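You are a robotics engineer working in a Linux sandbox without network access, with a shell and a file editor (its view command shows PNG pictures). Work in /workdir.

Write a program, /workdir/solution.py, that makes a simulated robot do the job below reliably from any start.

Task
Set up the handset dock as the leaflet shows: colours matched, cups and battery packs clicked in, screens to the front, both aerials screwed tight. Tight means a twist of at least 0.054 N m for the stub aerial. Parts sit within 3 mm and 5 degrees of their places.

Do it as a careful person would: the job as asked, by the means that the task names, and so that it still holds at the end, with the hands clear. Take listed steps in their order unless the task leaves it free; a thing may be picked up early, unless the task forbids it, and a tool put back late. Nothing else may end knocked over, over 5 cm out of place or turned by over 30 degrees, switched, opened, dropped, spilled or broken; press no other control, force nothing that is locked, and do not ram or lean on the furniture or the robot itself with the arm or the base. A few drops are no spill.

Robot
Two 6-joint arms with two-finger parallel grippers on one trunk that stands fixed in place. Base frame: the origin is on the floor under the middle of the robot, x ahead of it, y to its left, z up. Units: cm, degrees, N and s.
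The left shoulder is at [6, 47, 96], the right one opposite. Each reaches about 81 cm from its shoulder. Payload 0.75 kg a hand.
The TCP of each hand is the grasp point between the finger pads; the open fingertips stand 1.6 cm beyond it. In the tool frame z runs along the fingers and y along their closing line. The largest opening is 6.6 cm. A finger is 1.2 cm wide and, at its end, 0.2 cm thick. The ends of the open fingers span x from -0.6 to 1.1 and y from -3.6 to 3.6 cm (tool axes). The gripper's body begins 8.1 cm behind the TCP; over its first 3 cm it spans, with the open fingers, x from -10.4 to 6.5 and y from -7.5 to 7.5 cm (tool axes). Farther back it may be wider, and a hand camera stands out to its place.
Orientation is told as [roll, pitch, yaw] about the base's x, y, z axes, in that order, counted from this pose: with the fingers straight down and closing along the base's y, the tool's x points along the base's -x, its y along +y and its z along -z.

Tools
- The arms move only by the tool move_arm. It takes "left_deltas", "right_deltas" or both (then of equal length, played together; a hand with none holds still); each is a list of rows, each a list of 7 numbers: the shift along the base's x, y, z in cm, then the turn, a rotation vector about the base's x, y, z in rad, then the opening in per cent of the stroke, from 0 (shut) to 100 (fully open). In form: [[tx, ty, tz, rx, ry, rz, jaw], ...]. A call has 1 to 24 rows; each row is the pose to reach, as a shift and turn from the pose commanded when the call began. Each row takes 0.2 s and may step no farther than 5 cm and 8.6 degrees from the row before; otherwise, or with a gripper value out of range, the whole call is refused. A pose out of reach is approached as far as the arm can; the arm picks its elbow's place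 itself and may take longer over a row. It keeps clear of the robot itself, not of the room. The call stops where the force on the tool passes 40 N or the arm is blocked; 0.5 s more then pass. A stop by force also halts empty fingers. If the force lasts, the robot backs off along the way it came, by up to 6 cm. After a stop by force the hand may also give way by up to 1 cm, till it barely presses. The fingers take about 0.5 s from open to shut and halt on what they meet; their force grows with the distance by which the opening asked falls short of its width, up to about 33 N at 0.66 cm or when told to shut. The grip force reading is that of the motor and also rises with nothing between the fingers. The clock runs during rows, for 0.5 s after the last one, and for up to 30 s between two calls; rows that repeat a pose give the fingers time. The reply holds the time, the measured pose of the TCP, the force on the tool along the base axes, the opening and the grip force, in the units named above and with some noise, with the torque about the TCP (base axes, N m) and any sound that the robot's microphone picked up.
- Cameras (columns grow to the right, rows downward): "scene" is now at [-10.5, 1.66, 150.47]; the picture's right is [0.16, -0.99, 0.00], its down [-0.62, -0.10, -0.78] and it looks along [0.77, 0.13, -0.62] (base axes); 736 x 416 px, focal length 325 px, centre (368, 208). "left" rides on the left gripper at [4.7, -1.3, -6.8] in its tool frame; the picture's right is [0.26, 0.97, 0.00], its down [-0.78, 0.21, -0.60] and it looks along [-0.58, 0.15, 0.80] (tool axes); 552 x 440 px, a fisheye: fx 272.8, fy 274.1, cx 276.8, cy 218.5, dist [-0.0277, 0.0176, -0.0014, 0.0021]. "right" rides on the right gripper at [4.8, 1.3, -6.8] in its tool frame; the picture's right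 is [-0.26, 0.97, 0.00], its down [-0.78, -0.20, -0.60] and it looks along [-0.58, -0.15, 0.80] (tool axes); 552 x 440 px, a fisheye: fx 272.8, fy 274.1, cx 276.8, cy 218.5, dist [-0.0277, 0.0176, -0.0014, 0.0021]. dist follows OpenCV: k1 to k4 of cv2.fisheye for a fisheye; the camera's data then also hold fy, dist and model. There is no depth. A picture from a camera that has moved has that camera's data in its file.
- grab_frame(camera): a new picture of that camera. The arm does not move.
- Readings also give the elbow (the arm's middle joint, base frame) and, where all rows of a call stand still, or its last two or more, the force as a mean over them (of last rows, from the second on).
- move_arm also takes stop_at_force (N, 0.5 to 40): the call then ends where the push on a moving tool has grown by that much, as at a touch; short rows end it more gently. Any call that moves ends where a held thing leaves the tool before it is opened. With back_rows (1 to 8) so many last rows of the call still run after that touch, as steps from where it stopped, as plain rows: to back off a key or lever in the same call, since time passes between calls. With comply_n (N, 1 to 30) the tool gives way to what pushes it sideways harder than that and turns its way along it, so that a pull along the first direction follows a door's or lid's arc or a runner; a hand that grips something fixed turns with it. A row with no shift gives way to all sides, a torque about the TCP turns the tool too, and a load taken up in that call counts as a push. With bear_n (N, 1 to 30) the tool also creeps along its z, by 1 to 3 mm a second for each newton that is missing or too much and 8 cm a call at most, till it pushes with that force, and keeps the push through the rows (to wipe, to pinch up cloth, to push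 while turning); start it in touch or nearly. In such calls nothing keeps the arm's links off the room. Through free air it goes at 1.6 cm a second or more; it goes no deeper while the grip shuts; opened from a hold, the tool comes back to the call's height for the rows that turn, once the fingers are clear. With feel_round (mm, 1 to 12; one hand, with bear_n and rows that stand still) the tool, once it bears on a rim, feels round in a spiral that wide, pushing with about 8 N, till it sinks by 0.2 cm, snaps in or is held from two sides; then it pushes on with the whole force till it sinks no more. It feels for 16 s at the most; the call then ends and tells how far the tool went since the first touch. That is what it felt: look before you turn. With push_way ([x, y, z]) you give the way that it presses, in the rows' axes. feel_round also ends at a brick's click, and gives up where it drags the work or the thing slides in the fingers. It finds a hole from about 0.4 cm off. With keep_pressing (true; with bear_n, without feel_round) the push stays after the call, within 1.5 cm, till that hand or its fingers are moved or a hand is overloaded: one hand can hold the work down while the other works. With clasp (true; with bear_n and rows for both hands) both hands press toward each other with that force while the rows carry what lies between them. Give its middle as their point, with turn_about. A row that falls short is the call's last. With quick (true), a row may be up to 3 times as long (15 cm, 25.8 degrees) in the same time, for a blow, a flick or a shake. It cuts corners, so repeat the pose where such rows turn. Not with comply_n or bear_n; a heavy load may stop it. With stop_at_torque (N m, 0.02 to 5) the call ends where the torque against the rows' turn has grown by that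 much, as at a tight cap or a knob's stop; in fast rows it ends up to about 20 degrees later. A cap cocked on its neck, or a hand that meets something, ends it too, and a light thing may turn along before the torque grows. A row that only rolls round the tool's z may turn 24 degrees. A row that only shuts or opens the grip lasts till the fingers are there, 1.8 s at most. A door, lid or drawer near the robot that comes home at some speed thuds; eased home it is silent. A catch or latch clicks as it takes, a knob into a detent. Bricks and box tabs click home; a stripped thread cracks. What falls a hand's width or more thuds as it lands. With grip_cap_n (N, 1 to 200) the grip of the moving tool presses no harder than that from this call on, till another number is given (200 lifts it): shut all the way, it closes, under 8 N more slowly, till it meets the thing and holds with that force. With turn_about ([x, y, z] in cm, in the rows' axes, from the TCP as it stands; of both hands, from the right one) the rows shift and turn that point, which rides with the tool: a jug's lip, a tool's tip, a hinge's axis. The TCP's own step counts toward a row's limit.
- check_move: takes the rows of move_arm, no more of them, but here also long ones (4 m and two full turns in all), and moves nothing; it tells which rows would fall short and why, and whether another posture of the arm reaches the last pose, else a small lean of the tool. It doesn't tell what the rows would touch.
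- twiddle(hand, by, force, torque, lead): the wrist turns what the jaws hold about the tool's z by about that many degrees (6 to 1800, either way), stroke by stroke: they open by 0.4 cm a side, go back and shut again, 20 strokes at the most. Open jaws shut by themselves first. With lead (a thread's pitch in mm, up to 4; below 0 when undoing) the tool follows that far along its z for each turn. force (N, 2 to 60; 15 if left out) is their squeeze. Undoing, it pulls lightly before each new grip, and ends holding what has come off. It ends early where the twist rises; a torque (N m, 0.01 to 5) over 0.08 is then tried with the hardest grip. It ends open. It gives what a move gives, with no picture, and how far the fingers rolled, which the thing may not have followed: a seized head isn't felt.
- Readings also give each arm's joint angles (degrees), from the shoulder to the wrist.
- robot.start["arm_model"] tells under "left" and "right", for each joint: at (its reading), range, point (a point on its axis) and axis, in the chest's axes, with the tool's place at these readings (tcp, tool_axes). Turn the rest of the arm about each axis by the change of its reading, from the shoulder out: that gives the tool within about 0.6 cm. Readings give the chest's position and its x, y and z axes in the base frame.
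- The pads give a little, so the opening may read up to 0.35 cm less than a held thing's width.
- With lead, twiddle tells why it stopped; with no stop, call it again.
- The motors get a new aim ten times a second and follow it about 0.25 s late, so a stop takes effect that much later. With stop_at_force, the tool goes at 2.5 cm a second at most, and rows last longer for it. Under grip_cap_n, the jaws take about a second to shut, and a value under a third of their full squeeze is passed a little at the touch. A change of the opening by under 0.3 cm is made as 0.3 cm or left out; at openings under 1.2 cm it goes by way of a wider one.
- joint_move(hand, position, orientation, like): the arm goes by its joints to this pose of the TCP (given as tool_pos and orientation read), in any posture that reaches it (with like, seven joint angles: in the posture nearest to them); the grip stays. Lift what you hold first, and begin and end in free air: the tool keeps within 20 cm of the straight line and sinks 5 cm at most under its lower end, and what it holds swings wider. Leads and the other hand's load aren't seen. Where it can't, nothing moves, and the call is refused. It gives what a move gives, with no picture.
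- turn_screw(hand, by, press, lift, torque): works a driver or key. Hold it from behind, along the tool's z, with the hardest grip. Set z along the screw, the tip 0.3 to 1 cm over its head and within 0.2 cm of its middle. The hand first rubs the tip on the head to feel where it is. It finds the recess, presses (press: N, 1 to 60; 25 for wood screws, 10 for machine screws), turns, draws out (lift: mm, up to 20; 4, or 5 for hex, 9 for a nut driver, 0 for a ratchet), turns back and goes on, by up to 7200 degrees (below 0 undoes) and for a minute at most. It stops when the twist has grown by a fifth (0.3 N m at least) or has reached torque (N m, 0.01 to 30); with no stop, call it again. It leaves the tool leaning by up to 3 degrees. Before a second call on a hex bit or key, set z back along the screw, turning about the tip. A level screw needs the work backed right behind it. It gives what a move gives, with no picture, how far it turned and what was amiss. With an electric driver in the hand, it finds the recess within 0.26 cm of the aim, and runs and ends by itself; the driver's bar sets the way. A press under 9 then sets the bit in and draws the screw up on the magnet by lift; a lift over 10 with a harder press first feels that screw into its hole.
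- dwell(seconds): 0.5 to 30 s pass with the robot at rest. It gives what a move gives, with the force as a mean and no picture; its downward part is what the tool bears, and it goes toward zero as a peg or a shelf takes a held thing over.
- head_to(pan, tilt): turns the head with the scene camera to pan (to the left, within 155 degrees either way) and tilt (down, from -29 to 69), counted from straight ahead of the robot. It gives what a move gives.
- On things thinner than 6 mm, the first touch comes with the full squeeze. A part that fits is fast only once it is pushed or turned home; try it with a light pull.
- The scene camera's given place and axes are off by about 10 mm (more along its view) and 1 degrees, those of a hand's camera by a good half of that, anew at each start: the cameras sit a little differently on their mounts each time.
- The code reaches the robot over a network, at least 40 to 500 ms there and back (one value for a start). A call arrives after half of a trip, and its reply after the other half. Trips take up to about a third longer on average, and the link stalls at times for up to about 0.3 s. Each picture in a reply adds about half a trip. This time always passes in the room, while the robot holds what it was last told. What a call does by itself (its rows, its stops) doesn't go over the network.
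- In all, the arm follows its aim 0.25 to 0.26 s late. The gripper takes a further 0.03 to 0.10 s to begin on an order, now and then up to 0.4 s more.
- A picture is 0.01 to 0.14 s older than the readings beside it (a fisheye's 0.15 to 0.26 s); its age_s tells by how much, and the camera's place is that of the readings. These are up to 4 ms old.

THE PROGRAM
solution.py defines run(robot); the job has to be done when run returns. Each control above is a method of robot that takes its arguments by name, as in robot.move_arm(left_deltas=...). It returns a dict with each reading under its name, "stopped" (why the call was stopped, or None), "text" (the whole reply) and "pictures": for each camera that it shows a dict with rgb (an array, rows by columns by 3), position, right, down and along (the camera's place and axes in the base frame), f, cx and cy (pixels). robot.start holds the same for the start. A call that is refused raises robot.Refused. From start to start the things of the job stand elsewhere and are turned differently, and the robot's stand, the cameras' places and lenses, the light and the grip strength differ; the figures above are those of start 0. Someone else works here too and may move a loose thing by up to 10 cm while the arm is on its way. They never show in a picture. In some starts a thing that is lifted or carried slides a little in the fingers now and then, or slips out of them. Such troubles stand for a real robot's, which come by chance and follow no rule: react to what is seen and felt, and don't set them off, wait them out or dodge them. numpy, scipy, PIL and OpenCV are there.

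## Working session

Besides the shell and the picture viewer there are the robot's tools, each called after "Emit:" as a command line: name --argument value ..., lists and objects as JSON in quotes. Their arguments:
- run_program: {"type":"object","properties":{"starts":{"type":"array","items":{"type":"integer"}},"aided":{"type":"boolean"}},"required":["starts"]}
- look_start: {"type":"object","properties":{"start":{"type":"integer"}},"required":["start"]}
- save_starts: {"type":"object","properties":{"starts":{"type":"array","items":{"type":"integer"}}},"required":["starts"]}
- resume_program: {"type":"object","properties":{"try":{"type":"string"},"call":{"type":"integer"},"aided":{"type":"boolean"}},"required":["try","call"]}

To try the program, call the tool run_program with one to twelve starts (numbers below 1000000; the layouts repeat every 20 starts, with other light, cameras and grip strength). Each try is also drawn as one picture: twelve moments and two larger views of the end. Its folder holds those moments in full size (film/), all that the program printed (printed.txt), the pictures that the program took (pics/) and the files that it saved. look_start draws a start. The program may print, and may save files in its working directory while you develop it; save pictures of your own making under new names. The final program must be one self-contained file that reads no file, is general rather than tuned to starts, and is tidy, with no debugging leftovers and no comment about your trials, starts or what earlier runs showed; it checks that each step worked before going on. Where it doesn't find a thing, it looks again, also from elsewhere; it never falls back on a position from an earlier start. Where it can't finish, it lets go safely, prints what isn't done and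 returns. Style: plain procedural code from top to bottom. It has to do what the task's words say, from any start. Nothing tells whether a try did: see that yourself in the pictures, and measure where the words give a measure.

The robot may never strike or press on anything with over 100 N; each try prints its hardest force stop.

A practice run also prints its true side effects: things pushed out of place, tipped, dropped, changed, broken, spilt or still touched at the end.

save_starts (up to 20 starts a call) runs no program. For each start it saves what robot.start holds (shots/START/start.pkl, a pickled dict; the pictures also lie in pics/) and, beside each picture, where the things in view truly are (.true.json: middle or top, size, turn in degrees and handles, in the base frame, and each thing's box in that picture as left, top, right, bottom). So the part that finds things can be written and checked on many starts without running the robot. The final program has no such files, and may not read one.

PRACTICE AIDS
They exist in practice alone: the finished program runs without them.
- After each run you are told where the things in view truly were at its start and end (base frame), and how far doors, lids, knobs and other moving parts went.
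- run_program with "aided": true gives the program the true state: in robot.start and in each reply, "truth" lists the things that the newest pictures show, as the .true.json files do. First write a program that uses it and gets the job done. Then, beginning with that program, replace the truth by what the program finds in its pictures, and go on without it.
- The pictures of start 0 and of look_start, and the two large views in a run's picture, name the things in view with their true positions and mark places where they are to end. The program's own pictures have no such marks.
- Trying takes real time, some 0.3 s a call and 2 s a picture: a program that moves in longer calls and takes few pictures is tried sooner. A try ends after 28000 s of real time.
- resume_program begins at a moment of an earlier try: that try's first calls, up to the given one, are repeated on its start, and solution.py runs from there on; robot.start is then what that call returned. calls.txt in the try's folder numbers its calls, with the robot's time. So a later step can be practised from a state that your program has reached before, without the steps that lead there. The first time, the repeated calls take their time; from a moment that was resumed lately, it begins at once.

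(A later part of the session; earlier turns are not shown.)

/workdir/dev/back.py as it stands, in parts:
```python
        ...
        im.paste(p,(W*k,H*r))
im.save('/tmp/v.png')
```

```bash
cd /workdir && cat src/e_c_job.py
```

```text
# ---------------------------------------------------------------- the steps

def cup_seat(colour):
    return where(THINGS["dock"]) @ shift(0, BAYS[colour], DOCK_TOP - POCKET_DEPTH)


def handset_seat(colour):
    return cup_seat(colour) @ shift(0, 0, CUP_FLOOR)


def pack_seat(handset, proud=PACK_PROUD):
    """Where the pack lies in the handset; before it is clicked in, it stands proud."""
    return where(handset) @ shift(BAY_FLOOR + proud, 0, BAY_MIDDLE)


def stylus_seat(colour):
    return where(THINGS["dock"]) @ shift(-3.6, BAYS[colour] - 5, DOCK_TOP - HOLE_DEPTH)


def aerial_seat(side):
    return where(THINGS["dock"]) @ shift(*STUDS[side], DOCK_TOP + NUT_HEIGHT)


def nearest_loose(kind, place, penalty=0):
    """The loose thing of this kind that is nearest to the place; each failed grasp counts as so many cm more."""
    def remoteness(thing):
        return penalty * len(thing["failed"]) + (norm(centre(thing) - place) if is_placed(thing) else 200)
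    return min((thing for thing in of_kind(kind) if thing["on"] is None), key=remoteness)


def fit_cup(colour):
    """Clicks the cup into its pocket."""
    cup, dock = THINGS[colour + " cup"], THINGS["dock"]

    def seat():
        return cup_seat(colour), cup_seat(colour)
    held = fetch(cup, lambda: cup_seat(colour), dock)
    if held is None:
        return False
    hand, grasp, _ = held
    clicks = LINK["clicks"]
    for corner in corners_to_try(hand, seat()[1]):
        dev_note("ATTEMPT", cup["name"], hand, corner)  # DEV
        is_in = slip_in(hand, cup, seat, np.array([1.9, 3.1]), POCKET_DEPTH, corner, dock, 2.6, 0.6)
        if is_in and LINK["clicks"] == clicks:
            press_home(hand, cup, seat)
        if LINK["clicks"] > clicks:
            let_go(hand, cup, grasp["jaw"], "dock")
            set_pose(cup, cup_seat(colour))
            return True
        rise(hand, 3)
    give_up(hand, cup, grasp)
    return False


def lies_open(handset):
    return where(handset)[2, 0] > 0.99


def set_on_board(handset, up):
    """Sets the handset down at a free spot of the board with this axis up."""
    poses = free_stations(handset)[0]
    poses = poses[poses[:, 2, :3] @ up > 0.9]
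    if not len(poses):
        return False
    middles = apply(poses, handset["middle"])
    goal = poses[(np.abs(np.abs(middles[:, 1]) - 27) + 0.3 * norm(middles - centre(handset))
                  + 3 * norm(poses[:, :3, 1] - where(handset)[:3, 1])).argmin()]
    held = fetch(handset, lambda: goal)
    if held is not None:
        put_down(held[0], handset, goal, held[1]["jaw"])
    return held is not None and is_placed(handset)


def lay_pack(handset):
    """Lays a pack loosely into the handset's bay, which no hand can reach well enough once the handset stands."""
    pack = nearest_loose("pack", centre(handset), 10)
    if not is_placed(pack) and not find(pack):
        return False
    if not (lies_open(handset) and plan(pack, pack_seat(handset))) and not set_on_board(handset, X):
        return False

    def seat():
        return pack_seat(handset, 0), pack_seat(handset, 0) @ turn(Y, 90)
    held = fetch(pack, lambda: pack_seat(handset) if lies_open(handset) else None, handset)
    if held is None:
        return False
    hand, grasp, _ = held
    for corner in corners_to_try(hand, seat()[1]):
        dev_note("ATTEMPT", pack["name"], hand, corner)  # DEV
        if slip_in(hand, pack, seat, np.array([3.02, 1.8]), 1.3 - BAY_FLOOR, corner, handset, 1.0, 1.2):
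            let_go(hand, pack, grasp["jaw"], handset["name"])
            return has_stayed(hand, pack, lambda: pack_seat(handset), leeway(0.2, 3), [0.6, 0.35, 0.35])
        rise(hand, 3)
        if not is_placed(handset):
            break
    give_up(hand, pack, grasp)
    return False


def leave_handset(hand, colour, jaw):
    """Lets go of the handset in its cup. Tells whether it has stayed there."""
    handset = THINGS[colour + " handset"]
    let_go(hand, handset, jaw, "dock")
    return has_stayed(hand, handset, lambda: handset_seat(colour), leeway([0.2, 0.15, 0.2], [1, 2, 2]), [1.2, 0.8, 0.6])


def fit_handset(colour):
    """Stands the handset, with a pack lying in it, in its cup."""
    handset, dock = THINGS[colour + " handset"], THINGS["dock"]
    if not is_placed(handset) and not find(handset):
        return False
    if not riders(handset) and not lay_pack(handset):
        return False

    def seat():
        return handset_seat(colour), handset_seat(colour)
    held = fetch(handset, lambda: handset_seat(colour) if riders(handset) else None, dock)
    if held is None:
        return False
    hand, grasp, _ = held
    if not lower_into(hand, handset, seat, CUP_HEIGHT - CUP_FLOOR, 0.15 * X):
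        give_up(hand, handset, grasp)
        return False
    return leave_handset(hand, colour, grasp["jaw"])


def pinch(handset):
    """Pinches the standing handset from front and back. Tells whether its pack has clicked in."""
    if not riders(handset) or (is_refuted(THINGS["dock"]) and not relocate_dock()):
        return False
    move = plan_pinch(handset) if is_placed(handset) or find(handset) else None
    if move is None or not riders(handset) or where(handset)[2, 2] < 0.9:
        return False
    hand, entry, pose, height = move
    pack, clicks, level = riders(handset)[0], LINK["clicks"], (where(handset) @ entry)[2, 3] + height
    thickness, is_in = WIDEST, False
    if come_down(hand, THINGS[handset["on"] or handset["name"]], lambda: where(handset) @ entry, height, WIDEST):
        for depth in (0, 0.4):
            settle(hand, lifted(where(handset) @ pose, -depth), 0.2, 4, upright=1)
            grip(hand, 4.6)
            grip(hand, 0, grip_cap_n=10)
            grip(hand, 0, grip_cap_n=200)
            thickness = opening(hand)
            dev_note("PINCH", thickness, between(where(handset) @ pose, tool(hand), PAD))  # DEV
            grip(hand, 4.6)
            is_in = thickness < CLICKED_THICKNESS + 0.15 * (LINK["clicks"] > clicks)
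            if is_in:
                break
        settle(hand, where(handset) @ entry, 0.5, 1)
        grip(hand, WIDEST)
    rise(hand, level - tool(hand)[2, 3])
    if thickness < CLICKED_THICKNESS - 0.5:
        forget(pack)
        attach(handset, None)
    elif is_in:
        set_pose(pack, pack_seat(handset, 0))
    return is_clicked(pack)


def bring_within_reach(handset):
    """If no hand can pinch the handset well where it stands, slides the dock along till one can."""
    dock = THINGS["dock"]
    start = where(dock)
    for length in sorted(range(-24, 25, 2), key=abs):
        way = start @ frame(place=np.linspace(0, length * Y, 9))
        if not length or (thing_room(dock, way, 2).min() >= 1 and abs(way[-1, 1, 3]) + dock["half"][1] < BOARD_HIGH[1]):
            set_pose(dock, way[-1])
            move = plan_pinch(handset, 1 if length else 3)
            set_pose(dock, start)
            if move is not None:
                if length:
                    dock.setdefault("home", start)
                    slide_dock(way[-1])
                return


def put_dock_back():
    return slide_dock(THINGS["dock"].get("home", where(THINGS["dock"])))


def click_pack(colour):
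    """Clicks the pack into the handset in its cup; if that can't be done there, takes the handset out for it."""
    handset = THINGS[colour + " handset"]
    if not any(is_clicked(pack) for pack in riders(handset)):
        if handset["on"] != "dock" and not persist(fit_handset, colour):
            return False
        bring_within_reach(handset)
        if not (pinch(handset) or pinch(handset) or (riders(handset) and set_on_board(handset, Z) and pinch(handset))):
            return False
    return handset["on"] == "dock" or persist(fit_handset, colour)


def press_cup_again(colour):
    """If a cup has been heard to pop out, presses this one home by way of its handset."""
    handset = THINGS[colour + " handset"]
    if handset["on"] != "dock" and not click_pack(colour):
        return False
    if not LINK["pops"]:
        return True
    held = take_in_place(handset, where(handset))
    if held is None:
        return False
    hand, grasp = held
    has_clicked = press_home(hand, handset, lambda: (handset_seat(colour), handset_seat(colour)))
    LINK["pops"] -= has_clicked
    return leave_handset(hand, colour, grasp["jaw"])


def fit_stylus(colour):
    """Stands the stylus in its hole."""
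    stylus, dock = THINGS[colour + " stylus"], THINGS["dock"]
    held = fetch(stylus, lambda: stylus_seat(colour), dock)
    if held is None:
        return False
    hand, grasp, stop = held

    def seat():
        return spun_like(stylus_seat(colour), stop), stylus_seat(colour)
    if not lower_into(hand, stylus, seat, HOLE_DEPTH):
        give_up(hand, stylus, grasp)
        return False
    stand_upright(hand, stylus, stylus_seat(colour), grasp["jaw"])
    return has_stayed(hand, stylus, lambda: seat()[0], leeway([0.3, 0.3, 0.4], [3, 3, 0.1]), [1.3, 1.3, 0.6])


def lean_of(colour):
    """Sees from two sides how far (degrees) the stylus leans in its hole; if it isn't there, it counts as lost."""
    stylus, pictures, views = THINGS[colour + " stylus"], [], []
    weights, pivot = leeway(0.05, [4, 4, 0.1], pivot=-3.7 * Z), stylus["middle"] - 3.7 * Z
    for _ in range(5):
        for picture in look_at(centre(stylus), HANDS, (17, 24), pictures, steep=0):
            pictures.append(picture)
            if track(picture, THINGS["dock"], DOCK_LEEWAY) and track(picture, stylus, weights, 1):
                views.append(picture)
        if len(views) == 2:
            set_pose(stylus, shift(*apply(stylus_seat(colour), pivot) - apply(where(stylus), pivot)) @ where(stylus))
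            fit(views, stylus, weights, 4)
            dev_note("LEAN", colour, np.degrees((inv(stylus_seat(colour)) @ where(stylus))[:2, 2]), np.degrees(np.arccos(where(stylus)[2, 2])), [unit(p["pose"][:3, 3] - centre(stylus)) for p in views], stylus["support"], DEV.get("styli"))  # DEV
            return np.degrees(np.arcsin(norm(where(stylus)[:2, 2])))
    forget(stylus)
    return np.inf


def right_styli():
    """Sees to it that all styli stand in their holes and don't lean there, as the holes would let them."""
    for allowed in (2, 2, 2.5, 3, 3, 3, 3.3, 3.3, 3.3, 4.5):
        leans = []
        for colour in BAYS:
            stylus = THINGS[colour + " stylus"]
            leans.append(lean_of(colour) if stylus["on"] == "dock" else np.inf)
            if leans[-1] < allowed:
                continue
            if stylus["on"] == "dock":
                held = take_in_place(stylus, spun_like(stylus_seat(colour) @ shift(0.8, 0, 0), where(stylus)))
                if held is not None:
                    stand_upright(held[0], stylus, stylus_seat(colour), held[1]["jaw"])
            elif not fit_stylus(colour):
                return False
        if max(leans) < allowed:
            print(f"The styli lean by {max(leans):.1f} degrees at most.")
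            return True
    return False


def fit_aerial(side):
    """Sets an aerial on the stud and screws it tight."""
    dock = THINGS["dock"]
    is_taken = any(aerial["on"] == "dock" and norm(centre(aerial) - aerial_seat(side)[:3, 3]) < 8
                   for aerial in of_kind("aerial"))
    if is_taken or not relocate_dock():
        return False
    aerial = nearest_loose("aerial", aerial_seat(side)[:3, 3])
    held = fetch(aerial, lambda: aerial_seat(side), dock)
    if held is None:
        return False
    hand, grasp, stop = held

    def seat():
        return spun_like(aerial_seat(side), stop), aerial_seat(side)
    if not set_on_stud(hand, aerial, seat):
        give_up(hand, aerial, grasp)
        return False
    held_at = inv(aerial["at"])
    aerial.update(turns=0, strokes=[])
    attach(aerial, "dock")
    for _ in range(3):
        if screw_down(hand, aerial, seat, held_at):
            set_pose(aerial, seat()[0])
            print(f"The {side} aerial took a twist of about {tightness(aerial):.2f} N m.")
            return True
        relocate_dock()
        if not has_stayed(hand, aerial, lambda: lifted(seat()[0], THREAD_LENGTH / 2),
                          leeway([0.2, 0.2, 0.3], [2, 2, 0.1]), [1, 1, 0.7]):
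            break
        height = hover_height(aerial, seat()[0], seat()[0] @ held_at)
        if not come_down(hand, dock, lambda: lifted(seat()[0], THREAD_LENGTH) @ held_at, height, grasp["jaw"]):
            break
    return False


# ---------------------------------------------------------------- the job

def wake(robot):
    LINK.update(robot=robot, reading=robot.start, clicks=0, pops=0)
    add_kit()
    dev_wrap(robot)  # DEV
    for hand in HANDS:
        ARM[hand] = dict(base=SHOULDER[hand], offset=np.zeros(6), mount=MOUNT[hand], aim=sensed(hand), astray=True,
                         bias=np.zeros(6), jaw=WIDEST)
        if hand not in robot.start["pictures"]: continue  # DEV
        ARM[hand]["given_mount"] = inv(tool(hand)) @ given_pose(robot.start["pictures"][hand])


def survey():
    """Finds the dock, calibrates the arms on it and looks for all parts. Tells whether work can begin."""
    for hand in HANDS:
        set_aim(hand, PARKED)
    dock = find_dock()
    if dock is None:
        return False
    for hand in HANDS:
        ARM[hand]["base"] = ARM[hand]["stand"] = inv(dock) @ SHOULDER[hand]
    pictures = []
    for hand, side in zip(HANDS, (1, -1)):
        if not calibrate(hand):
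            return False
        for x, y in ((-10, 16), (2, 24), (2, 35), (-9, 32)):
            pictures += look_at(np.array([x, side * y, 2.0]), [hand], (27, 34), pictures[-1:], steep=3)
        park(hand)
    for kind in ("handset", "cup", "stylus", "pack", "aerial"):
        for thing in of_kind(kind):
            thing["is_doubtful"] = search(thing, pictures) < 0.25
    dev_note("survey", *[f"\n   {thing['name']} {thing['is_doubtful']} {is_placed(thing) and centre(thing)}" for thing in parts()])  # DEV
    LINK["working"] = True  # DEV
    return all(find(thing) for thing in parts() if thing["is_doubtful"])


def persist(step, *arguments):
    """Tries a step till it is done, but not for ever."""
    return any(step(*arguments) for _ in range(5))


def run(robot):
    steps = [("finding the dock and its parts", survey)]
    steps += [(f"the {colour} cup", fit_cup, colour) for colour in ("green", "blue", "yellow")]
    steps += [(f"the {colour} handset", fit_handset, colour) for colour in ("green", "blue", "yellow")]
    steps += [(f"the {colour} handset's pack", click_pack, colour) for colour in ("blue", "yellow", "green")]
    steps += [("putting the dock back", put_dock_back)]
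    steps += [(f"checking the {colour} cup", press_cup_again, colour) for colour in ("green", "blue", "yellow")]
    steps += [(f"the {colour} stylus", fit_stylus, colour) for colour in ("green", "yellow", "blue")]
    steps += [("setting the styli upright", right_styli)]
    steps += [(f"the {side} aerial", fit_aerial, side) for side in STUDS]
    steps += [("checking the styli", right_styli)]
    wake(robot)
    dev_resume(robot, steps)  # DEV
    while steps and persist(*steps[0][1:]):
        dev_step(steps)  # DEV
        steps.pop(0)
    for hand in HANDS:
        park(hand)
    dev_end(steps)  # DEV
    print("Not done: " + ", ".join(step[0] for step in steps) if steps else "The dock is set up.")
```

```bash
cd /workdir && cat src/e_b_handle.py
```

```text
# ---------------------------------------------------------------- handling parts

SEARCH_LOW, SEARCH_HIGH = np.array([-22, -50]), np.array([25, 55])     # where on the table lost things are sought


def forget(thing):
    if is_placed(thing):
        thing["last_seen"] = where(thing)
    thing.update(on=None, at=None)
    dev_note("FORGET", thing["name"])  # DEV


def look_for(thing, near):
    """Looks about a place from side after side till it is clear how the thing lies. If found, returns the pictures."""
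    pictures, margin = [], 0
    for _ in range(4):
        if margin < 0.25:
            pictures += look_at(np.r_[near, 2], HANDS, (22, 32), pictures)
            low, high = np.clip([near - 14, near + 14], SEARCH_LOW, SEARCH_HIGH) + [[0], [1]]
            margin = search(thing, pictures, low, high, len(pictures) > 2) if len(pictures) > 1 else 0
            near = centre(thing)[:2] if margin else near
    dev_note("FOUND", thing["name"], near, margin, margin and centre(thing), margin and where(thing)[2, :3])  # DEV
    thing["is_doubtful"] = margin < 0.25
    return pictures if margin else []


def sightings(thing):
    """Looks over the whole table. Returns the places at which the thing's colour shows, those on the board first."""
    pictures, places = [], []
    for x, y in grid([-12, 8], [-36, -18, 0, 18, 36]):
        pictures += look_at(np.array([x, y, 2.0]), HANDS, (26, 36), pictures[-1:])
    images = [evidence(picture, thing) for picture in pictures]
    for low, high in ((BOARD_LOW, BOARD_HIGH), (SEARCH_LOW, SEARCH_HIGH)):
        for pose, merit in rough_guesses(thing, pictures, images, low, high)[:3]:
            place = apply(pose, thing["middle"])[:2]
            if merit > 0.03 and all(norm(place - other) > 8 for other in places):
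                places.append(place)
    return places


def find(thing):
    """Looks for a thing where it was last, then all over the table, and sees whether a loose pack is still in it."""
    report(f"looking for the {thing['name']}")
    forget(thing)
    last_places = [] if thing["last_seen"] is None else [apply(thing["last_seen"], thing["middle"])[:2]]
    for attempt in range(3):
        for place in sightings(thing) if attempt else last_places:
            pictures = look_for(thing, place)
            for pack in [pack for pack in riders(thing) if pictures and not is_clicked(pack)]:
                before = pack["at"]
                fit(pictures, pack, leeway(0.2, 2), 4)
                pack["at"] = before
                if centre(pack)[2] < ground_height(centre(pack)) or (pack["shown"] > 40 and not is_confirmed(pack)):
                    forget(pack)
            if pictures:
                return True
    return False


def holds(hand, thing):
    return thing["on"] == hand and opening(hand) > min(0.8 * thing["half"].min(), 0.3)


def is_in_place(picture, host):
    """Sees where the dock or a handset on the board lies now. Tells whether it seems to be about where it was."""
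    if host is THINGS["dock"]:
        return track(picture, host, DOCK_LEEWAY) or not is_refuted(host)
    if track(picture, host, SLIDING) is False:
        forget(host)
    return is_placed(host)


def inspect(hand, thing, host=None):
    """Sees how the thing lies in the fingers, and where its host lies. Tells whether both are about as expected."""
    if not holds(hand, thing):
        return False
    picture = look(hand)
    if track(picture, thing, leeway([0.25, 0.08, 0.25], [1.5, 4, 1.5], tool(hand)[:3, :3]), 3.5) is False:
        return False
    return host is None or is_in_place(picture, host)


def take(hand, thing, grasp):
    """Grips the thing with this grasp. Tells whether the hand then holds it."""
    planned = where(thing) @ grasp["pose"]
    height = hover_height(thing, where(thing), planned)
    park(other_hand(hand))
    if not travel(hand, joints_for(hand, lifted(planned, height)), grasp["jaw"]):
        return False
    for is_down in (False, True):
        if track(look(hand), thing, rest_leeway(thing, where(thing)), 1 if is_down else 3) is False:
            thing["failed"].append(grasp["pose"])
            forget(thing)
            break
        target = min(where(thing) @ spins_of(thing) @ grasp["pose"], key=lambda pose: norm(between(planned, pose)[3:]))
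        error = between(planned, target, PAD)
        if norm(error[:3]) > (0.6 if is_down else 1.0) or norm(error[3:]) > 0.2:
            break
        planned = target
        if not is_down and not descend(hand, lifted(target, 0.1), 0.2):
            thing["failed"].append(grasp["pose"])
            break
        if is_down:
            settle(hand, target, 0.13, 5, upright=0.7)
            grip(hand, 0, grip_cap_n=200)
            if abs(opening(hand) + 0.1 - grasp["width"]) > 0.35:
                thing["failed"].append(grasp["pose"])
                grip(hand, grasp["jaw"])
                break
            error, across = between(target, tool(hand), PAD), tool(hand)[:3, 1]
            error = np.r_[across * (error[:3] @ across), error[3:] - across * (error[3:] @ across)]
            attach(thing, hand, moved(target @ inv(grasp["pose"]), error, apply(target, PAD)))
            ARM[hand]["down"] = -tool(hand)[2, :3] * [1, 0, 1]
            return True
    dev_note("NOPICK", thing["name"], opening(hand))  # DEV
    rise(hand, planned[2, 3] + height - tool(hand)[2, 3])
    return False


def take_in_place(thing, goal):
    """Grips a thing on the dock high up, with room to bring it to the goal. Returns the hand and the grasp, or None."""
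    grasps = grasps_of(thing)
    costs, spun = (np.concatenate(column)
                   for column in zip(*[rate_grasps(hand, thing, goal[None], grasps) for hand in HANDS]))
    costs += grasps["cost"] - 0.1 * apply(grasps["pose"], PAD)[:, 2] + RANDOM.uniform(0, 0.06, costs.shape)
    if not np.isfinite(costs).any():
        return None
    side, k = np.unravel_index(costs.argmin(), costs.shape)
    hand, grasp = HANDS[side], {key: value[k] for key, value in grasps.items()}
    set_pose(thing, where(thing) @ inv(goal) @ spun[side, k])
    dev_note("INPLACE", thing["name"], hand, costs.min(), apply(grasp["pose"], PAD), (where(thing) @ grasp["pose"])[:3, :3].T.ravel())  # DEV
    return (hand, grasp) if take(hand, thing, grasp) else None


def hold_board(hand, step):
    """Presses the board down, lest it go along when the dock makes this step on it. Tells whether the hand does."""
    spots = grid([-15, -12], np.arange(12, 37, 4) * (1 if hand == "left" else -1), [1])
    tools = (frame(place=spots)[:, None] @ fingertip_poses([10, 20])).reshape(-1, 4, 4)
    shut, dock = np.zeros(len(tools)), THINGS["dock"]
    costs = rate(hand, THINGS["board"], tools, shut, shut + 4) - 0.01 * np.abs(tools[:, 1, 3])
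    costs -= 5 * hand_room(shift(*-step) @ tools, shut, [dock] + riders(dock))
    target = tools[costs.argmin()]
    dev_note("HOLD", hand, apply(target, FINGERTIP), costs.min(), "z", target[:3, 2], "x", target[:3, 0])  # DEV
    park(other_hand(hand))
    if not travel(hand, joints_for(hand, lifted(target, 4)), 0) or not descend(hand, target, 0.4):
        return False
    return all(nudge(hand, lifted(target, -1), -force * Z, step=0.5) for force in (0, 5, 12))


def shove(thing, tools, costs, step, press=0):
    """Moves the thing by the step with shut fingertips that press down so hard (N). Tells whether a hand could try.

    They start in one of these tool poses, which come at these costs.
    """
    shut = np.zeros(len(tools))
    heights = np.max([hover_height(other, where(other), tools) for other in [thing] + riders(thing)], 0)
    costs = np.array([costs + sum(rate(hand, thing, some, shut, heights) for some in (tools, shift(*step) @ tools))
                      for hand in HANDS])
    if not np.isfinite(costs).any():
        return False
    side, k = np.unravel_index(costs.argmin(), costs.shape)
    hand, target, push = HANDS[side], tools[k], -press * Z
    dev_note("SHOVE", thing["name"], hand, apply(target, FINGERTIP), step, costs.min(), "z", target[:3, 2], "x", target[:3, 0])  # DEV
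    if thing is not THINGS["dock"]:
        park(other_hand(hand))
    elif not hold_board(other_hand(hand), step):
        return False
    if travel(hand, joints_for(hand, lifted(target, heights[k])), 0) and descend(hand, target, 0.2):
        for _ in range(12 + int(norm(step))):
            done = between(target, tool(hand))[:3] @ unit(step)
            goal = shift(*(done + 1) * unit(step)) @ target
            if done > norm(step) - 0.5 or not nudge(hand, goal, push, step=0.3):
                break
            push = np.clip(push + between(tool(hand), goal)[:3] * [1.7, 1.7, 0], -15, 15)
            dev_note("     shoved", done, between(goal, tool(hand))[:3], push, LINK["reading"][hand + "_contact_force"], apply(tool(other_hand(hand)), FINGERTIP))  # DEV
        nudge(hand, shift(*-0.5 * unit(step)) @ tool(hand), push=np.zeros(3))
    rise(hand, target[2, 3] + heights[k] - tool(hand)[2, 3])
    if thing is THINGS["dock"]:
        rise(other_hand(hand), 5)
    return True


def drag_clear(thing):
    """Draws a thing that lies too close to others for a grasp a little into the open. Tells whether it was tried."""
    pose, above = where(thing), centre(thing) + 20 * Z
    surface = above[2] - cast(present_scene(), above, -Z[None])["depth"][0]
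    top = np.r_[above[:2], max(surface, apply(pose, corners(thing))[:, 2].max() - 1)]
    if top[2] > ground_height(top) + 5 or thing_room(thing, pose[None], 5)[0] >= 1:
        return False
    steps = apply(turn(Z, np.arange(0, 360, 30)), 4 * X)
    space = sum(thing_room(thing, frame(place=share * steps) @ pose, 5) for share in (0.3, 1))
    space += ground_height(top + 1.6 * steps) >= 0
    if not shove(thing, shift(*top) @ fingertip_poses([0, 20]), 0, steps[space.argmax()], 4):
        return False
    forget(thing)
    return True


def slide_dock(goal):
    """Pushes the dock along its length, by one end, to about this pose. Tells whether it got there."""
    dock = THINGS["dock"]
    side = np.sign((inv(where(dock)) @ goal)[1, 3])
    for _ in range(6):
        way = between(np.eye(4), inv(where(dock)) @ goal)
        if side * way[1] < 1:
            return True
        length, ahead = way[1] / np.ceil(abs(way[1]) / 7), side * where(dock)[:3, 1]
        spots = grid(np.arange(-4, 5), [-side * (dock["half"][1] + 1.2)], [1.3])
        poses = (frame(place=spots)[:, None] @ fingertip_poses([15, 25, 35, 45])).reshape(-1, 4, 4)
        tools, shut = where(dock) @ poses, np.zeros(len(poses))
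        own = np.minimum(hand_room(tools, shut, [dock]), hand_room(shift(*1.5 * ahead) @ tools, shut, riders(dock)))
        veer = np.degrees(apply(poses, FINGERTIP)[:, 0] * length / DOCK_STEERING - way[5])
        costs = np.where(own > 0.5, 2 * (1 - own) ** 2 + 0.1 * np.abs(veer), np.inf)
        if not shove(dock, tools, costs, (abs(length) + 1.2) * ahead):
            break
        set_pose(dock, shift(*abs(length) * ahead) @ where(dock))
        if not relocate_dock():
            break
    return False


def come_down(hand, host, target, height, jaw):
    """Brings the open hand from so far above down to target(), which goes with the host. Tells whether it did."""
    park(other_hand(hand))
    if not travel(hand, joints_for(hand, lifted(target(), height)), jaw):
        return False
    if not is_in_place(look(hand), host) or not descend(hand, target(), 0.25):
        return False
    settle(hand, target(), 0.2, 4)
    return True


def carry(hand, thing, pose):
    """Brings the held thing over this pose. Tells whether it got there with it."""
    target = pose @ inv(thing["at"])
    height = hover_height(thing, pose, target)
    for share in (1, 1, 0.85, 0.7):
        joints = joints_for(hand, lifted(target, share * height))
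        if holds(hand, thing) and np.isfinite(strain(joints, 20)) and travel(hand, joints):
            return holds(hand, thing)
    return False


def let_go(hand, thing, jaw, onto=None):
    """Eases the hand, opens it and draws it up."""
    nudge(hand, tool(hand), push=np.zeros(3))
    height = hover_height(thing, where(thing), tool(hand))
    attach(thing, onto)
    grip(hand, jaw)
    rise(hand, height)


def put_down(hand, thing, pose, jaw):
    """Sets the held thing, which hangs over this pose, down in it."""
    target = pose @ inv(thing["at"])
    descend(hand, lifted(target, 0.3), 0.25)
    settle(hand, lifted(target, 0.4), 0.2, 3, apply(inv(target), apply(pose, thing["middle"]) * [1, 1, 0]))
    for depth in (0, 0.15, 0.4, 0.7):
        before = tool(hand)[2, 3] - target[2, 3]
        nudge(hand, lifted(target, -depth), push=np.zeros(3))
        dev_part("down", hand, thing, pose)  # DEV
        after = tool(hand)[2, 3] - target[2, 3]
        if after < -0.1 or (depth > 0 and before - 0.03 < after < 0.3):
            break
    was_held = holds(hand, thing)
    let_go(hand, thing, jaw)
    set_pose(thing, shift(*(centre(thing) - apply(pose, thing["middle"])) * [1, 1, 0]) @ pose)
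    if not was_held or thing["is_doubtful"]:
        forget(thing)


def set_aside(hand, thing, jaw):
    """Frees the hand: sets the thing down on the board if it is still held, and else notes that it is lost."""
    dev_note("ASIDE", thing["name"], opening(hand))  # DEV
    poses, costs = free_stations(thing)
    for fall in (0, 0.5, 1, 1.5):
        if holds(hand, thing) and len(poses):
            rated, spun = rate_grasps(hand, thing, lifted(poses, fall),
                                      dict(pose=inv(thing["at"])[None], jaw=np.array([jaw])))
            total = costs + rated[:, 0] + 0.2 * norm((spun[:, 0] - where(thing))[:, :3, :3].reshape(-1, 9))
            if np.isfinite(total).any() and carry(hand, thing, spun[total.argmin(), 0]):
                inspect(hand, thing)
                put_down(hand, thing, spun[total.argmin(), 0], jaw)
                if fall:
                    forget(thing)
                return
    forget(thing)
    grip(hand, WIDEST)


def give_up(hand, thing, grasp):
    """Sets the thing aside, so that it can be taken in another way, and makes sure of the dock's place."""
    report(f"the {thing['name']} " + ("is set aside for a new grasp" if holds(hand, thing) else "has left the fingers"))
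    thing["failed"].append(grasp["pose"])
    set_aside(hand, thing, grasp["jaw"])
    relocate_dock()


def has_stayed(hand, thing, seat, weights, within):
    """Looks, from elsewhere too if need be, whether the thing that was let go is within so many cm of its seat."""
    host, pictures, seen = THINGS[thing["on"]], [look(hand)], None
    for attempt in range(3):
        if attempt:
            pictures += look_at(centre(thing), [hand], (15, 24), pictures)
        set_pose(thing, seat())
        track(pictures[-1], host, DOCK_LEEWAY if host["name"] == "dock" else SLIDING)
        if track(pictures[-1], thing, weights):
            seen = where(thing)
            dev_part("LEFT", hand, thing, seat())  # DEV
            if (np.abs(apply(inv(seat()) @ seen, corners(thing)) - corners(thing)) < within).all():
                set_pose(thing, seat())
                return True
    if seen is None:
        forget(thing)
    else:
        attach(thing, None, seen)
    return False


def fetch(thing, goal_of, host=None):
    """Brings a loose thing over its goal in the host. Returns the hand that holds it, grasp and goal; or None."""
    for _ in range(12):
        if not all(other is None or is_placed(other) or find(other) for other in (thing, host)) or goal_of() is None:
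            return None
        move = plan(thing, goal_of())
        if move is None:
            if drag_clear(thing):
                continue
            return None
        hand, grasp, start, stop, is_goal = move
        set_pose(thing, start)
        if not take(hand, thing, grasp):
            continue
        rise(hand, hover_height(thing, where(thing), tool(hand)))
        if not carry(hand, thing, stop) or not inspect(hand, thing, host if is_goal else None):
            give_up(hand, thing, grasp)
        elif is_goal:
            return hand, grasp, stop
        else:
            put_down(hand, thing, stop, grasp["jaw"])
    return None
```

```bash
cd /workdir && cat runs/039_start3009/printed.txt; ls runs/039_start3009 ; ls runs/039_start3009/pics | tail -60 | tr '\n' ' '; echo; cat runs/039_start416/printed.txt; cat runs/039_start413/printed.txt
```

```text
The styli lean by 2.5 degrees at most.
The left aerial took a twist of about 0.15 N m.
The right aerial took a twist of about 0.20 N m.
At 3206 s: looking for the green stylus
Not done: checking the styli
calls.txt
film
film.png
pics
printed.txt
solution.py
792_right.json 792_right.png 798_right.json 798_right.png 802_right.json 802_right.png 816_right.json 816_right.png 819_right.json 819_right.png 825_right.json 825_right.png 832_right.json 832_right.png 836_right.json 836_right.png 848_right.json 848_right.png 851_right.json 851_right.png 858_right.json 858_right.png 863_right.json 863_right.png 872_right.json 872_right.png 876_right.json 876_right.png 885_right.json 885_right.png 898_right.json 898_right.png 909_right.json 909_right.png 919_right.json 919_right.png 940_right.json 940_right.png 944_left.json 944_left.png 947_right.json 947_right.png 951_left.json 951_left.png 956_left.json 956_left.png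 967_left.json 967_left.png 971_right.json 971_right.png 974_right.json 974_right.png 979_right.json 979_right.png 991_right.json 991_right.png 994_right.json 994_right.png 996_right.json 996_right.png 
At 138 s: looking for the blue stylus
At 307 s: stopped in row 5 (right hand): the held thing left the tool; the commanded pose is now the measured one
At 320 s: the blue cup is set aside for a new grasp
The styli lean by 1.6 degrees at most.
The left aerial took a twist of about 0.10 N m.
The right aerial took a twist of about 0.03 N m.
The styli lean by 3.3 degrees at most.
The dock is set up.
At 167 s: looking for the blue cup
At 420 s: looking for the green cup
At 506 s: looking for the pack 1
At 613 s: looking for the pack 2
At 649 s: looking for the pack 3
At 775 s: looking for the green cup
At 1008 s: looking for the green cup
At 1029 s: looking for the green cup
At 1090 s: looking for the green cup
At 1148 s: looking for the green cup
At 1167 s: looking for the green cup
At 1220 s: stopped in row 1 (left hand): the force on the tool passed its limit at 40 N (the readings are from after the stop); the commanded pose is now the measured one
At 1248 s: looking for the green cup
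At 1282 s: looking for the green cup
At 1323 s: looking for the green cup
At 1380 s: looking for the green cup
At 1693 s: looking for the green cup
At 1734 s: looking for the green cup
At 1868 s: looking for the green cup
At 2040 s: looking for the green cup
Not done: the green cup, the blue cup, the yellow cup, the green handset, the blue handset, the yellow handset, the blue handset's pack, the yellow handset's pack, the green handset's pack, putting the dock back, checking the green cup, checking the blue cup, checking the yellow cup, the green stylus, the yellow stylus, the blue stylus, setting the styli upright, the left aerial, the right aerial, checking the styli
```

```bash
cd /workdir && wc -l runs/039_start3009/calls.txt; awk '{print}' runs/039_start3009/calls.txt | cut -c1-110 | grep -n "" | awk -F: '{print $0}' | sed -n '1,3p'; python3 - <<'E'
import re
L=open('/workdir/runs/039_start3009/calls.txt').read().splitlines()
for l in L:
    m=re.match(r'\s*(\d+)\D+([\d.]+)',l)
    if m and 2950<float(m.group(2))<3400 and 'grab' in l: print(l[:100])
print(L[-1][:200])
E
```

```text
1687 runs/039_start3009/calls.txt
1:1 2.1 s joint_move
2:2 3.9 s joint_move
3:3 5.3 s head_to
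1545 2959.1 s grab_frame
1551 2971.3 s grab_frame
1556 2982.4 s grab_frame
1561 2994.0 s grab_frame
1566 3010.1 s grab_frame
1569 3021.2 s grab_frame
1574 3038.7 s grab_frame
1576 3044.5 s grab_frame
1579 3055.1 s grab_frame
1582 3058.8 s grab_frame
1592 3075.7 s grab_frame
1595 3084.3 s grab_frame
1597 3087.5 s grab_frame
1601 3092.2 s grab_frame
1611 3112.4 s grab_frame
1614 3120.5 s grab_frame
1617 3130.2 s grab_frame
1620 3138.7 s grab_frame
1623 3149.2 s grab_frame
1626 3152.7 s grab_frame
1630 3160.9 s grab_frame
1632 3166.6 s grab_frame
1635 3176.9 s grab_frame
1639 3181.7 s grab_frame
1654 3204.0 s grab_frame
1656 3206.6 s grab_frame
1658 3210.5 s grab_frame
1661 3220.1 s grab_frame
1664 3229.0 s grab_frame
1666 3239.9 s grab_frame
1670 3252.5 s grab_frame
1672 3261.3 s grab_frame
1675 3271.2 s grab_frame
1677 3280.0 s grab_frame
1681 3292.5 s grab_frame
1683 3301.7 s grab_frame
1686 3311.3 s grab_frame
1687 3322.5 s move_arm
```

```bash
cd /workdir && cat src/e_bb_seat.py; cat dev/mont.py
```

```text
# ---------------------------------------------------------------- seating parts

# Where to aim at a socket, one go after another.
HOPS = [np.zeros(3)] * 3 + [apply(turn(Z, 140 * k), (0.2 + 0.02 * k) * X) for k in range(9)]


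def socket_error(thing, goal, socket, point=(0, 0, 0)):
    """How far the thing is from its goal, in the socket's axes: the shift at a point of the socket, and the turn."""
    return between(np.eye(4), inv(socket) @ where(thing) @ inv(goal) @ socket, point)


def corners_to_try(hand, socket):
    """The socket's corners, first the one that is nearest to the arm's shoulder."""
    return np.sign(apply(inv(socket), ARM[hand]["base"][:3, 3])[:2]) * np.array([(1, 1), (-1, -1), (1, -1), (-1, 1)])


def slip_in(hand, thing, seat, half, depth, corner, host, firmly, overshoot):
    """Brings a box-shaped plug into its socket: a corner dips in, slides to the socket's corner, and the rest follows.

    seat() gives the thing's goal and the socket: the middle of its floor, with z up. Tells whether the plug went in.
    """
    outward = np.r_[corner, 0]
    tip = outward * np.r_[half, 0]

    def aim(lean, inset, height):
        goal, socket = seat()
        step = np.r_[height * Z - inset * outward, np.cross(Z, outward / np.r_[half, 1]) * 0.15 * lean]
        return socket @ moved(np.eye(4), step, tip) @ inv(socket) @ goal @ inv(thing["at"])

    def push(lean, inset, height, down, aside):
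        socket = seat()[1]
        nudge(hand, aim(lean, inset, height), socket[:3, :3] @ (aside * outward - down * Z), apply(socket, tip), rest=1)
        dev_seat(f"push {lean} {inset} {height:.2f} {down} {aside}", hand, thing, seat, tip)  # DEV

    descend(hand, aim(1, 0.35, depth + 0.7), 0.2)
    if not inspect(hand, thing, host):
        return False
    point = apply(inv(aim(1, 0.35, depth)) @ seat()[1], tip + depth * Z)
    settle(hand, aim(1, 0.35, depth + 0.3), 0.15, 6, point)
    dev_seat("hover", hand, thing, seat, tip)  # DEV
    for height, down in ((depth - 0.05, 0), (depth - 0.3, 0), (depth - 0.35, 2.5)):
        push(1, 0.35, height, down, 0)
    for aside in firmly * np.array([0.3, 0.6, 1]):
        push(1, 0, depth - 0.45, 3, aside)
        if (socket_error(thing, *seat(), tip)[:2] * corner).max() > overshoot:
            return False
    for lean in (0.5, 0):
        push(lean, 0, depth - 0.5, 3.5, 0.75 * firmly)
    push(0, 0, depth - 0.68, 4, 0)
    return socket_error(thing, *seat())[2] < depth - 0.2


def press_home(hand, thing, seat):
    """Presses the held thing straight down, harder and harder, till it clicks."""
    clicks, righting = LINK["clicks"], np.zeros(6)
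    for force in range(7, 32, 4):
        goal, socket = seat()
        target = goal @ inv(thing["at"])
        went = nudge(hand, moved(target, righting, socket[:3, 3]), -force * Z, socket[:3, 3], rest=2)
        dev_seat(f"press {force}", hand, thing, seat)  # DEV
        if LINK["clicks"] > clicks or not went:
            break
        righting[3:] += 0.7 * between(tool(hand), target)[3:]
    return LINK["clicks"] > clicks


def over_seat(thing, seat, height, aside):
    """The tool pose that holds the thing so high over its seat and so far aside."""
    goal, socket = seat()
    return socket @ shift(*(height * Z + aside)) @ inv(socket) @ goal @ inv(thing["at"])


def sinks_to(hand, thing, seat, height, aside, forces):
    """Lowers the held thing with these pushes (N) in turn. Tells whether it came down to this height over its seat."""
    for force in forces:
        nudge(hand, over_seat(thing, seat, height, aside), -force * Z, where(thing)[:3, 3])
        dev_seat(f"lower {height:.2f} {force}", hand, thing, seat)  # DEV
        if socket_error(thing, *seat())[2] < height + 0.3:
            return True
    return False


def hover(hand, thing, seat, rim, aside):
    """Holds the thing just over a rim that is so high over its seat on the dock. Tells whether all looks right."""
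    descend(hand, over_seat(thing, seat, rim + 0.6, aside), 0.2)
    if not inspect(hand, thing, THINGS["dock"]):
        return False
    settle(hand, over_seat(thing, seat, rim + 0.35, aside), 0.1, 6, thing["at"][:3, 3], 0.3)
    dev_seat("hover", hand, thing, seat)  # DEV
    return True


def pass_rim(hand, thing, seat, rim):
    """Lowers the held thing past a rim that is so high over its seat on the dock. Tells whether it got by.

    Where it comes down on the rim, the next go makes up for how far off it came, and later ones feel about.
    """
    allowance = np.zeros(3)
    for hop in HOPS:
        dev_note("ATTEMPT", thing["name"], hand, hop, allowance)  # DEV
        if not hover(hand, thing, seat, rim, hop + allowance):
            return False
        if sinks_to(hand, thing, seat, rim - 0.48, hop + allowance, (0, 1.5, 2 if thing["is_rod"] else 4)):
            return True
        error = socket_error(thing, *seat())[:3]
        allowance = np.clip(allowance - (error - hop) * [0.7, 0.7, 0], -0.35, 0.35)
        rise(hand, max(rim + 0.8 - error[2], 0.3))
    return False


def lower_into(hand, thing, seat, depth, inside=np.zeros(3)):
    """Lowers the held thing into a socket so deep, keeping so far aside once in. Tells whether it got to the floor."""
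    for _ in range(3):
        if not pass_rim(hand, thing, seat, depth):
            break
        heights = np.linspace(depth - 0.5, 0, 2 + int(depth / 1.2))[1:]
        if all(sinks_to(hand, thing, seat, height, inside, (0, 3, 7)) for height in heights):
            return sinks_to(hand, thing, seat, 0, np.zeros(3), [4]) or holds(hand, thing)
        if thing["is_rod"] and socket_error(thing, *seat())[2] < depth - 1:
            return True
        rise(hand, depth + 0.8 - socket_error(thing, *seat())[2])
    return False


def spun_like(seat, pose):
    """The seat of a rod, turned about its axis as far as the pose is."""
    return seat @ turn(Z, np.degrees(between(seat, pose)[5]))


def stand_upright(hand, stylus, seat, jaw):
    """Brings the pads right over the hole that the stylus is in and lets go, so that it stays upright on its tip."""
    upright = spun_like(seat, where(stylus))
    settle(hand, lifted(upright, where(stylus)[2, 3] - seat[2, 3] + 0.07) @ inv(stylus["at"]), 0.06, 8)
    dev_part("UPRIGHT", hand, stylus, seat, apply(inv(stylus["at"]), PAD) * Z)  # DEV
    let_go(hand, stylus, jaw, "dock")
    set_pose(stylus, upright)


def set_on_stud(hand, aerial, seat):
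    """Feels the stud's top with the edge of the held aerial's foot, then lowers the aerial on to it.

    Tells whether it has sunk below that top, into the thread.
    """
    top = STUD_HEIGHT - NUT_HEIGHT
    for side in (1, -1, 1, -1):
        aside = 0.5 * side * unit(tool(hand)[:3, 1] @ seat()[1][:3, :3] * [1, 1, 0])
        if not hover(hand, aerial, seat, top, aside):
            break
        for force in (0, 1.5):
            sinks_to(hand, aerial, seat, top - 0.48, aside, [force])
        felt, level = socket_error(aerial, *seat())[2], LINK["reading"][hand + "_tool_pos"][2]
        dev_note("FELT", felt, level)  # DEV
        rise(hand, 0.8)
        if abs(felt - top) > 0.37:
            continue
        if not pass_rim(hand, aerial, seat, felt):
            break
        sinks_to(hand, aerial, seat, felt - 0.5, socket_error(aerial, *seat())[:3] * [1, 1, 0], [1.5])
        if not inspect(hand, aerial, THINGS["dock"]):
            break
        drop = level - LINK["reading"][hand + "_tool_pos"][2]
        dev_seat(f"drop {drop:.2f} ON", hand, aerial, seat)  # DEV
        if 0.22 < drop < 0.65 and norm(socket_error(aerial, *seat())[:2]) < 0.35:
            return True
        rise(hand, 1)
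    return False


def twist(hand):
    """The torque (N m) about the upright line through the pads, as the motors reckon it."""
    lever = links(sensed(hand))[2][:3, :3] @ PAD / 100
    return LINK["reading"][hand + "_moment"][2] - np.cross(lever, LINK["reading"][hand + "_contact_force"])[2]


def tightness(aerial):
    """How much more twist the last strokes past the thread's end took than those before it; 0 if they are too few."""
    free = [torque for turns, torque in aerial["strokes"] if turns < THREAD_TURNS - 0.1]
    past = [torque for turns, torque in aerial["strokes"] if turns > THREAD_TURNS + 0.05]
    return np.mean(past[-5:]) - np.mean(free[-6:]) if len(past) >= 3 else 0


def screw_down(hand, aerial, seat, held_at):
    """Turns the aerial that stands on its stud between the fingers, stroke by stroke, and lets go.

    Tells whether it is down on the stud's nut and tight: its twist is well over what is asked for, or the hardest
    grip has slid a whole turn round it, which takes more than that.
    """
    home = seat()[1][:3, 3]
    start, width = (value[0] for value in free_arcs(hand, aerial, seat()[0], dict(pose=held_at[None])))
    start = (start + 180) % 360 - 180
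    dev_note("arc", start, width)  # DEV

    def angle():
        return np.degrees(between(seat()[0] @ held_at, tool(hand))[5])

    def arc(last, pace=7):
        turns = turn(Z, np.linspace(angle(), last, 2 + int(abs(last - angle()) / pace)))
        return lifted(seat()[0], THREAD_LENGTH) @ turns @ held_at

    # A leaning hand tends to drag the dock along: it goes slowly and, till the last turn, bears against the drift.
    slowly = 2.2 / max(norm(held_at[:2, 2]), 0.32)
    misses, is_tight, most_turns = 0, False, max(aerial["turns"], THREAD_TURNS) + 1.5
    while not is_tight and misses < 2 and aerial["turns"] < most_turns:
        is_loose = aerial["turns"] < THREAD_TURNS - 1
        grip(hand, 0, grip_cap_n=28 if is_loose else 200)
        before, drift = angle(), np.clip(seat()[1][:3, 3] - home, -1, 1) * [0.5, 0.5, 0] * is_loose
        sweep(hand, shift(*-drift) @ arc(start - width, slowly), -1.5 * Z)
        misses = misses + 1 if opening(hand) < 0.8 or before - angle() < 5 else 0
        if not misses:
            aerial["turns"] += (before - angle()) / 360
            aerial["strokes"].append((aerial["turns"], twist(hand)))
        dev_note("stroke", before, angle(), 360 * aerial["turns"], 0, twist(hand), tightness(aerial), opening(hand), drift, LINK["reading"][hand + "_finger_force"])  # DEV
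        grip(hand, STROKE_JAW)
        picture = dict(look(hand), pinned=True)
        misses += 2 * (not is_in_place(picture, THINGS["dock"]))
        set_pose(aerial, lifted(seat()[0], THREAD_LENGTH * max(1 - aerial["turns"] / THREAD_TURNS, 0)))
        track(picture, aerial, leeway([0.1, 0.1, 0.3], [2, 2, 0.1]))
        is_down = socket_error(aerial, *seat())[2] < 0.25 and not misses
        is_tight = is_down and (tightness(aerial) > 1.5 * TIGHT or aerial["turns"] > THREAD_TURNS + 1.1)
        dev_seat("free", hand, aerial, seat)  # DEV
        if not is_tight and misses < 2:
            sweep(hand, arc(start), rest=1)
            settle(hand, arc(start)[-1], 0.2, 2)
    rise(hand, hover_height(aerial, where(aerial), tool(hand)))
    return is_tight
import sys,pickle,numpy as np,cv2
def load(run,n): return pickle.load(open(f'/workdir/runs/{run}/snap{n:03d}.pkl','rb'))
def mont(ims,cols,out='/workdir/pics/m.png'):
    h=max(i.shape[0] for i in ims);w=max(i.shape[1] for i in ims)
    rows=(len(ims)+cols-1)//cols
    W=np.zeros((rows*h,cols*w,3),np.uint8)
    for k,i in enumerate(ims): W[k//cols*h:k//cols*h+i.shape[0],k%cols*w:k%cols*w+i.shape[1]]=i
    cv2.imwrite(out,W[...,::-1])
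def bright(im,gam=0.7): return (255*(im/255.)**gam).astype(np.uint8)
if __name__=='__main__':
    run=sys.argv[1];sc=float(sys.argv[2]);cols=int(sys.argv[3]);ims=[]
    for n in sys.argv[4:]:
        r=load(run,int(n));im=r['pic']['rgb']
        if r['cam']!='scene': im=im[::-1,::-1]
        im=cv2.resize(bright(im),None,fx=sc,fy=sc,interpolation=cv2.INTER_CUBIC)
        cv2.putText(im,n+' '+r['tag'],(5,20),0,0.6,(255,255,0),2);ims.append(im)
    mont(ims,cols)
```

```bash
cd /workdir && cat > dev/mm.py <<'E'
import sys,glob,cv2,numpy as np
run=sys.argv[1]; cols=int(sys.argv[2]); sc=float(sys.argv[3]); ims=[]
for n in sys.argv[4:]:
    f=glob.glob(f'/workdir/runs/{run}/pics/{int(n):03d}_*.png')[0]
    im=cv2.imread(f); im=(255*(im/255.)**0.75).astype(np.uint8)
    im=cv2.resize(im,None,fx=sc,fy=sc,interpolation=cv2.INTER_AREA if sc<1 else cv2.INTER_CUBIC)
    cv2.putText(im,f.split('/')[-1],(5,18),0,0.55,(0,255,255),2); ims.append(im)
h=max(i.shape[0] for i in ims);w=max(i.shape[1] for i in ims);rows=(len(ims)+cols-1)//cols
W=np.zeros((rows*h,cols*w,3),np.uint8)
for k,i in enumerate(ims): W[k//cols*h:k//cols*h+i.shape[0],k%cols*w:k%cols*w+i.shape[1]]=i
cv2.imwrite('/tmp/v.png',W)
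E
sed -n 1612,1687p runs/039_start3009/calls.txt | tr '\n' ';' ; python3 dev/mm.py 039_start3009 3 0.85 1632 1635 1639 1654 1656 1658 1661 1664 1666
```

```text
1612 3116.6 s move_arm;1613 3120.2 s move_arm;1614 3120.5 s grab_frame;1615 3125.2 s move_arm;1616 3129.9 s move_arm;1617 3130.2 s grab_frame;1618 3134.6 s move_arm;1619 3138.3 s move_arm;1620 3138.7 s grab_frame;1621 3144.3 s move_arm;1622 3148.9 s move_arm;1623 3149.2 s grab_frame;1624 3150.8 s move_arm;1625 3152.4 s move_arm;1626 3152.7 s grab_frame;1627 3154.8 s move_arm;1628 3156.3 s move_arm;1629 3160.6 s move_arm;1630 3160.9 s grab_frame;1631 3166.2 s move_arm;1632 3166.6 s grab_frame;1633 3172.1 s move_arm;1634 3176.6 s move_arm;1635 3176.9 s grab_frame;1636 3178.5 s move_arm;1637 3179.9 s move_arm;1638 3181.3 s move_arm;1639 3181.7 s grab_frame;1640 3183.1 s move_arm;1641 3184.6 s move_arm;1642 3185.8 s move_arm;1643 3187.0 s move_arm;1644 3188.2 s move_arm;1645 3189.4 s move_arm;1646 3190.7 s move_arm;1647 3191.9 s move_arm;1648 3193.1 s move_arm;1649 3194.3 s move_arm;1650 3195.8 s move_arm;1651 3197.6 s move_arm;1652 3199.2 s move_arm;1653 3203.7 s move_arm;1654 3204.0 s grab_frame;1655 3206.3 s move_arm;1656 3206.6 s grab_frame;1657 3210.2 s move_arm;1658 3210.5 s grab_frame;1659 3215.5 s move_arm;1660 3219.8 s move_arm;1661 3220.1 s grab_frame;1662 3224.9 s move_arm;1663 3228.7 s move_arm;1664 3229.0 s grab_frame;1665 3239.6 s move_arm;1666 3239.9 s grab_frame;1667 3244.3 s move_arm;1668 3248.1 s move_arm;1669 3252.2 s move_arm;1670 3252.5 s grab_frame;1671 3261.0 s move_arm;1672 3261.3 s grab_frame;1673 3266.1 s move_arm;1674 3270.9 s move_arm;1675 3271.2 s grab_frame;1676 3279.7 s move_arm;1677 3280.0 s grab_frame;1678 3284.6 s move_arm;1679 3288.2 s move_arm;1680 3292.2 s move_arm;1681 3292.5 s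 grab_frame;1682 3301.4 s move_arm;1683 3301.7 s grab_frame;1684 3306.3 s move_arm;1685 3310.9 s move_arm;1686 3311.3 s grab_frame;1687 3322.5 s move_arm;Traceback (most recent call last):
  File "/workdir/dev/mm.py", line 4, in <module>
    f=glob.glob(f'/workdir/runs/{run}/pics/{int(n):03d}_*.png')[0]
      ~~~~~~~~~~~~~~~~~~~~~~~~~~~~~~~~~~~~~~~~~~~~~~~~~~~~~~~~~^^^
IndexError: list index out of range
```

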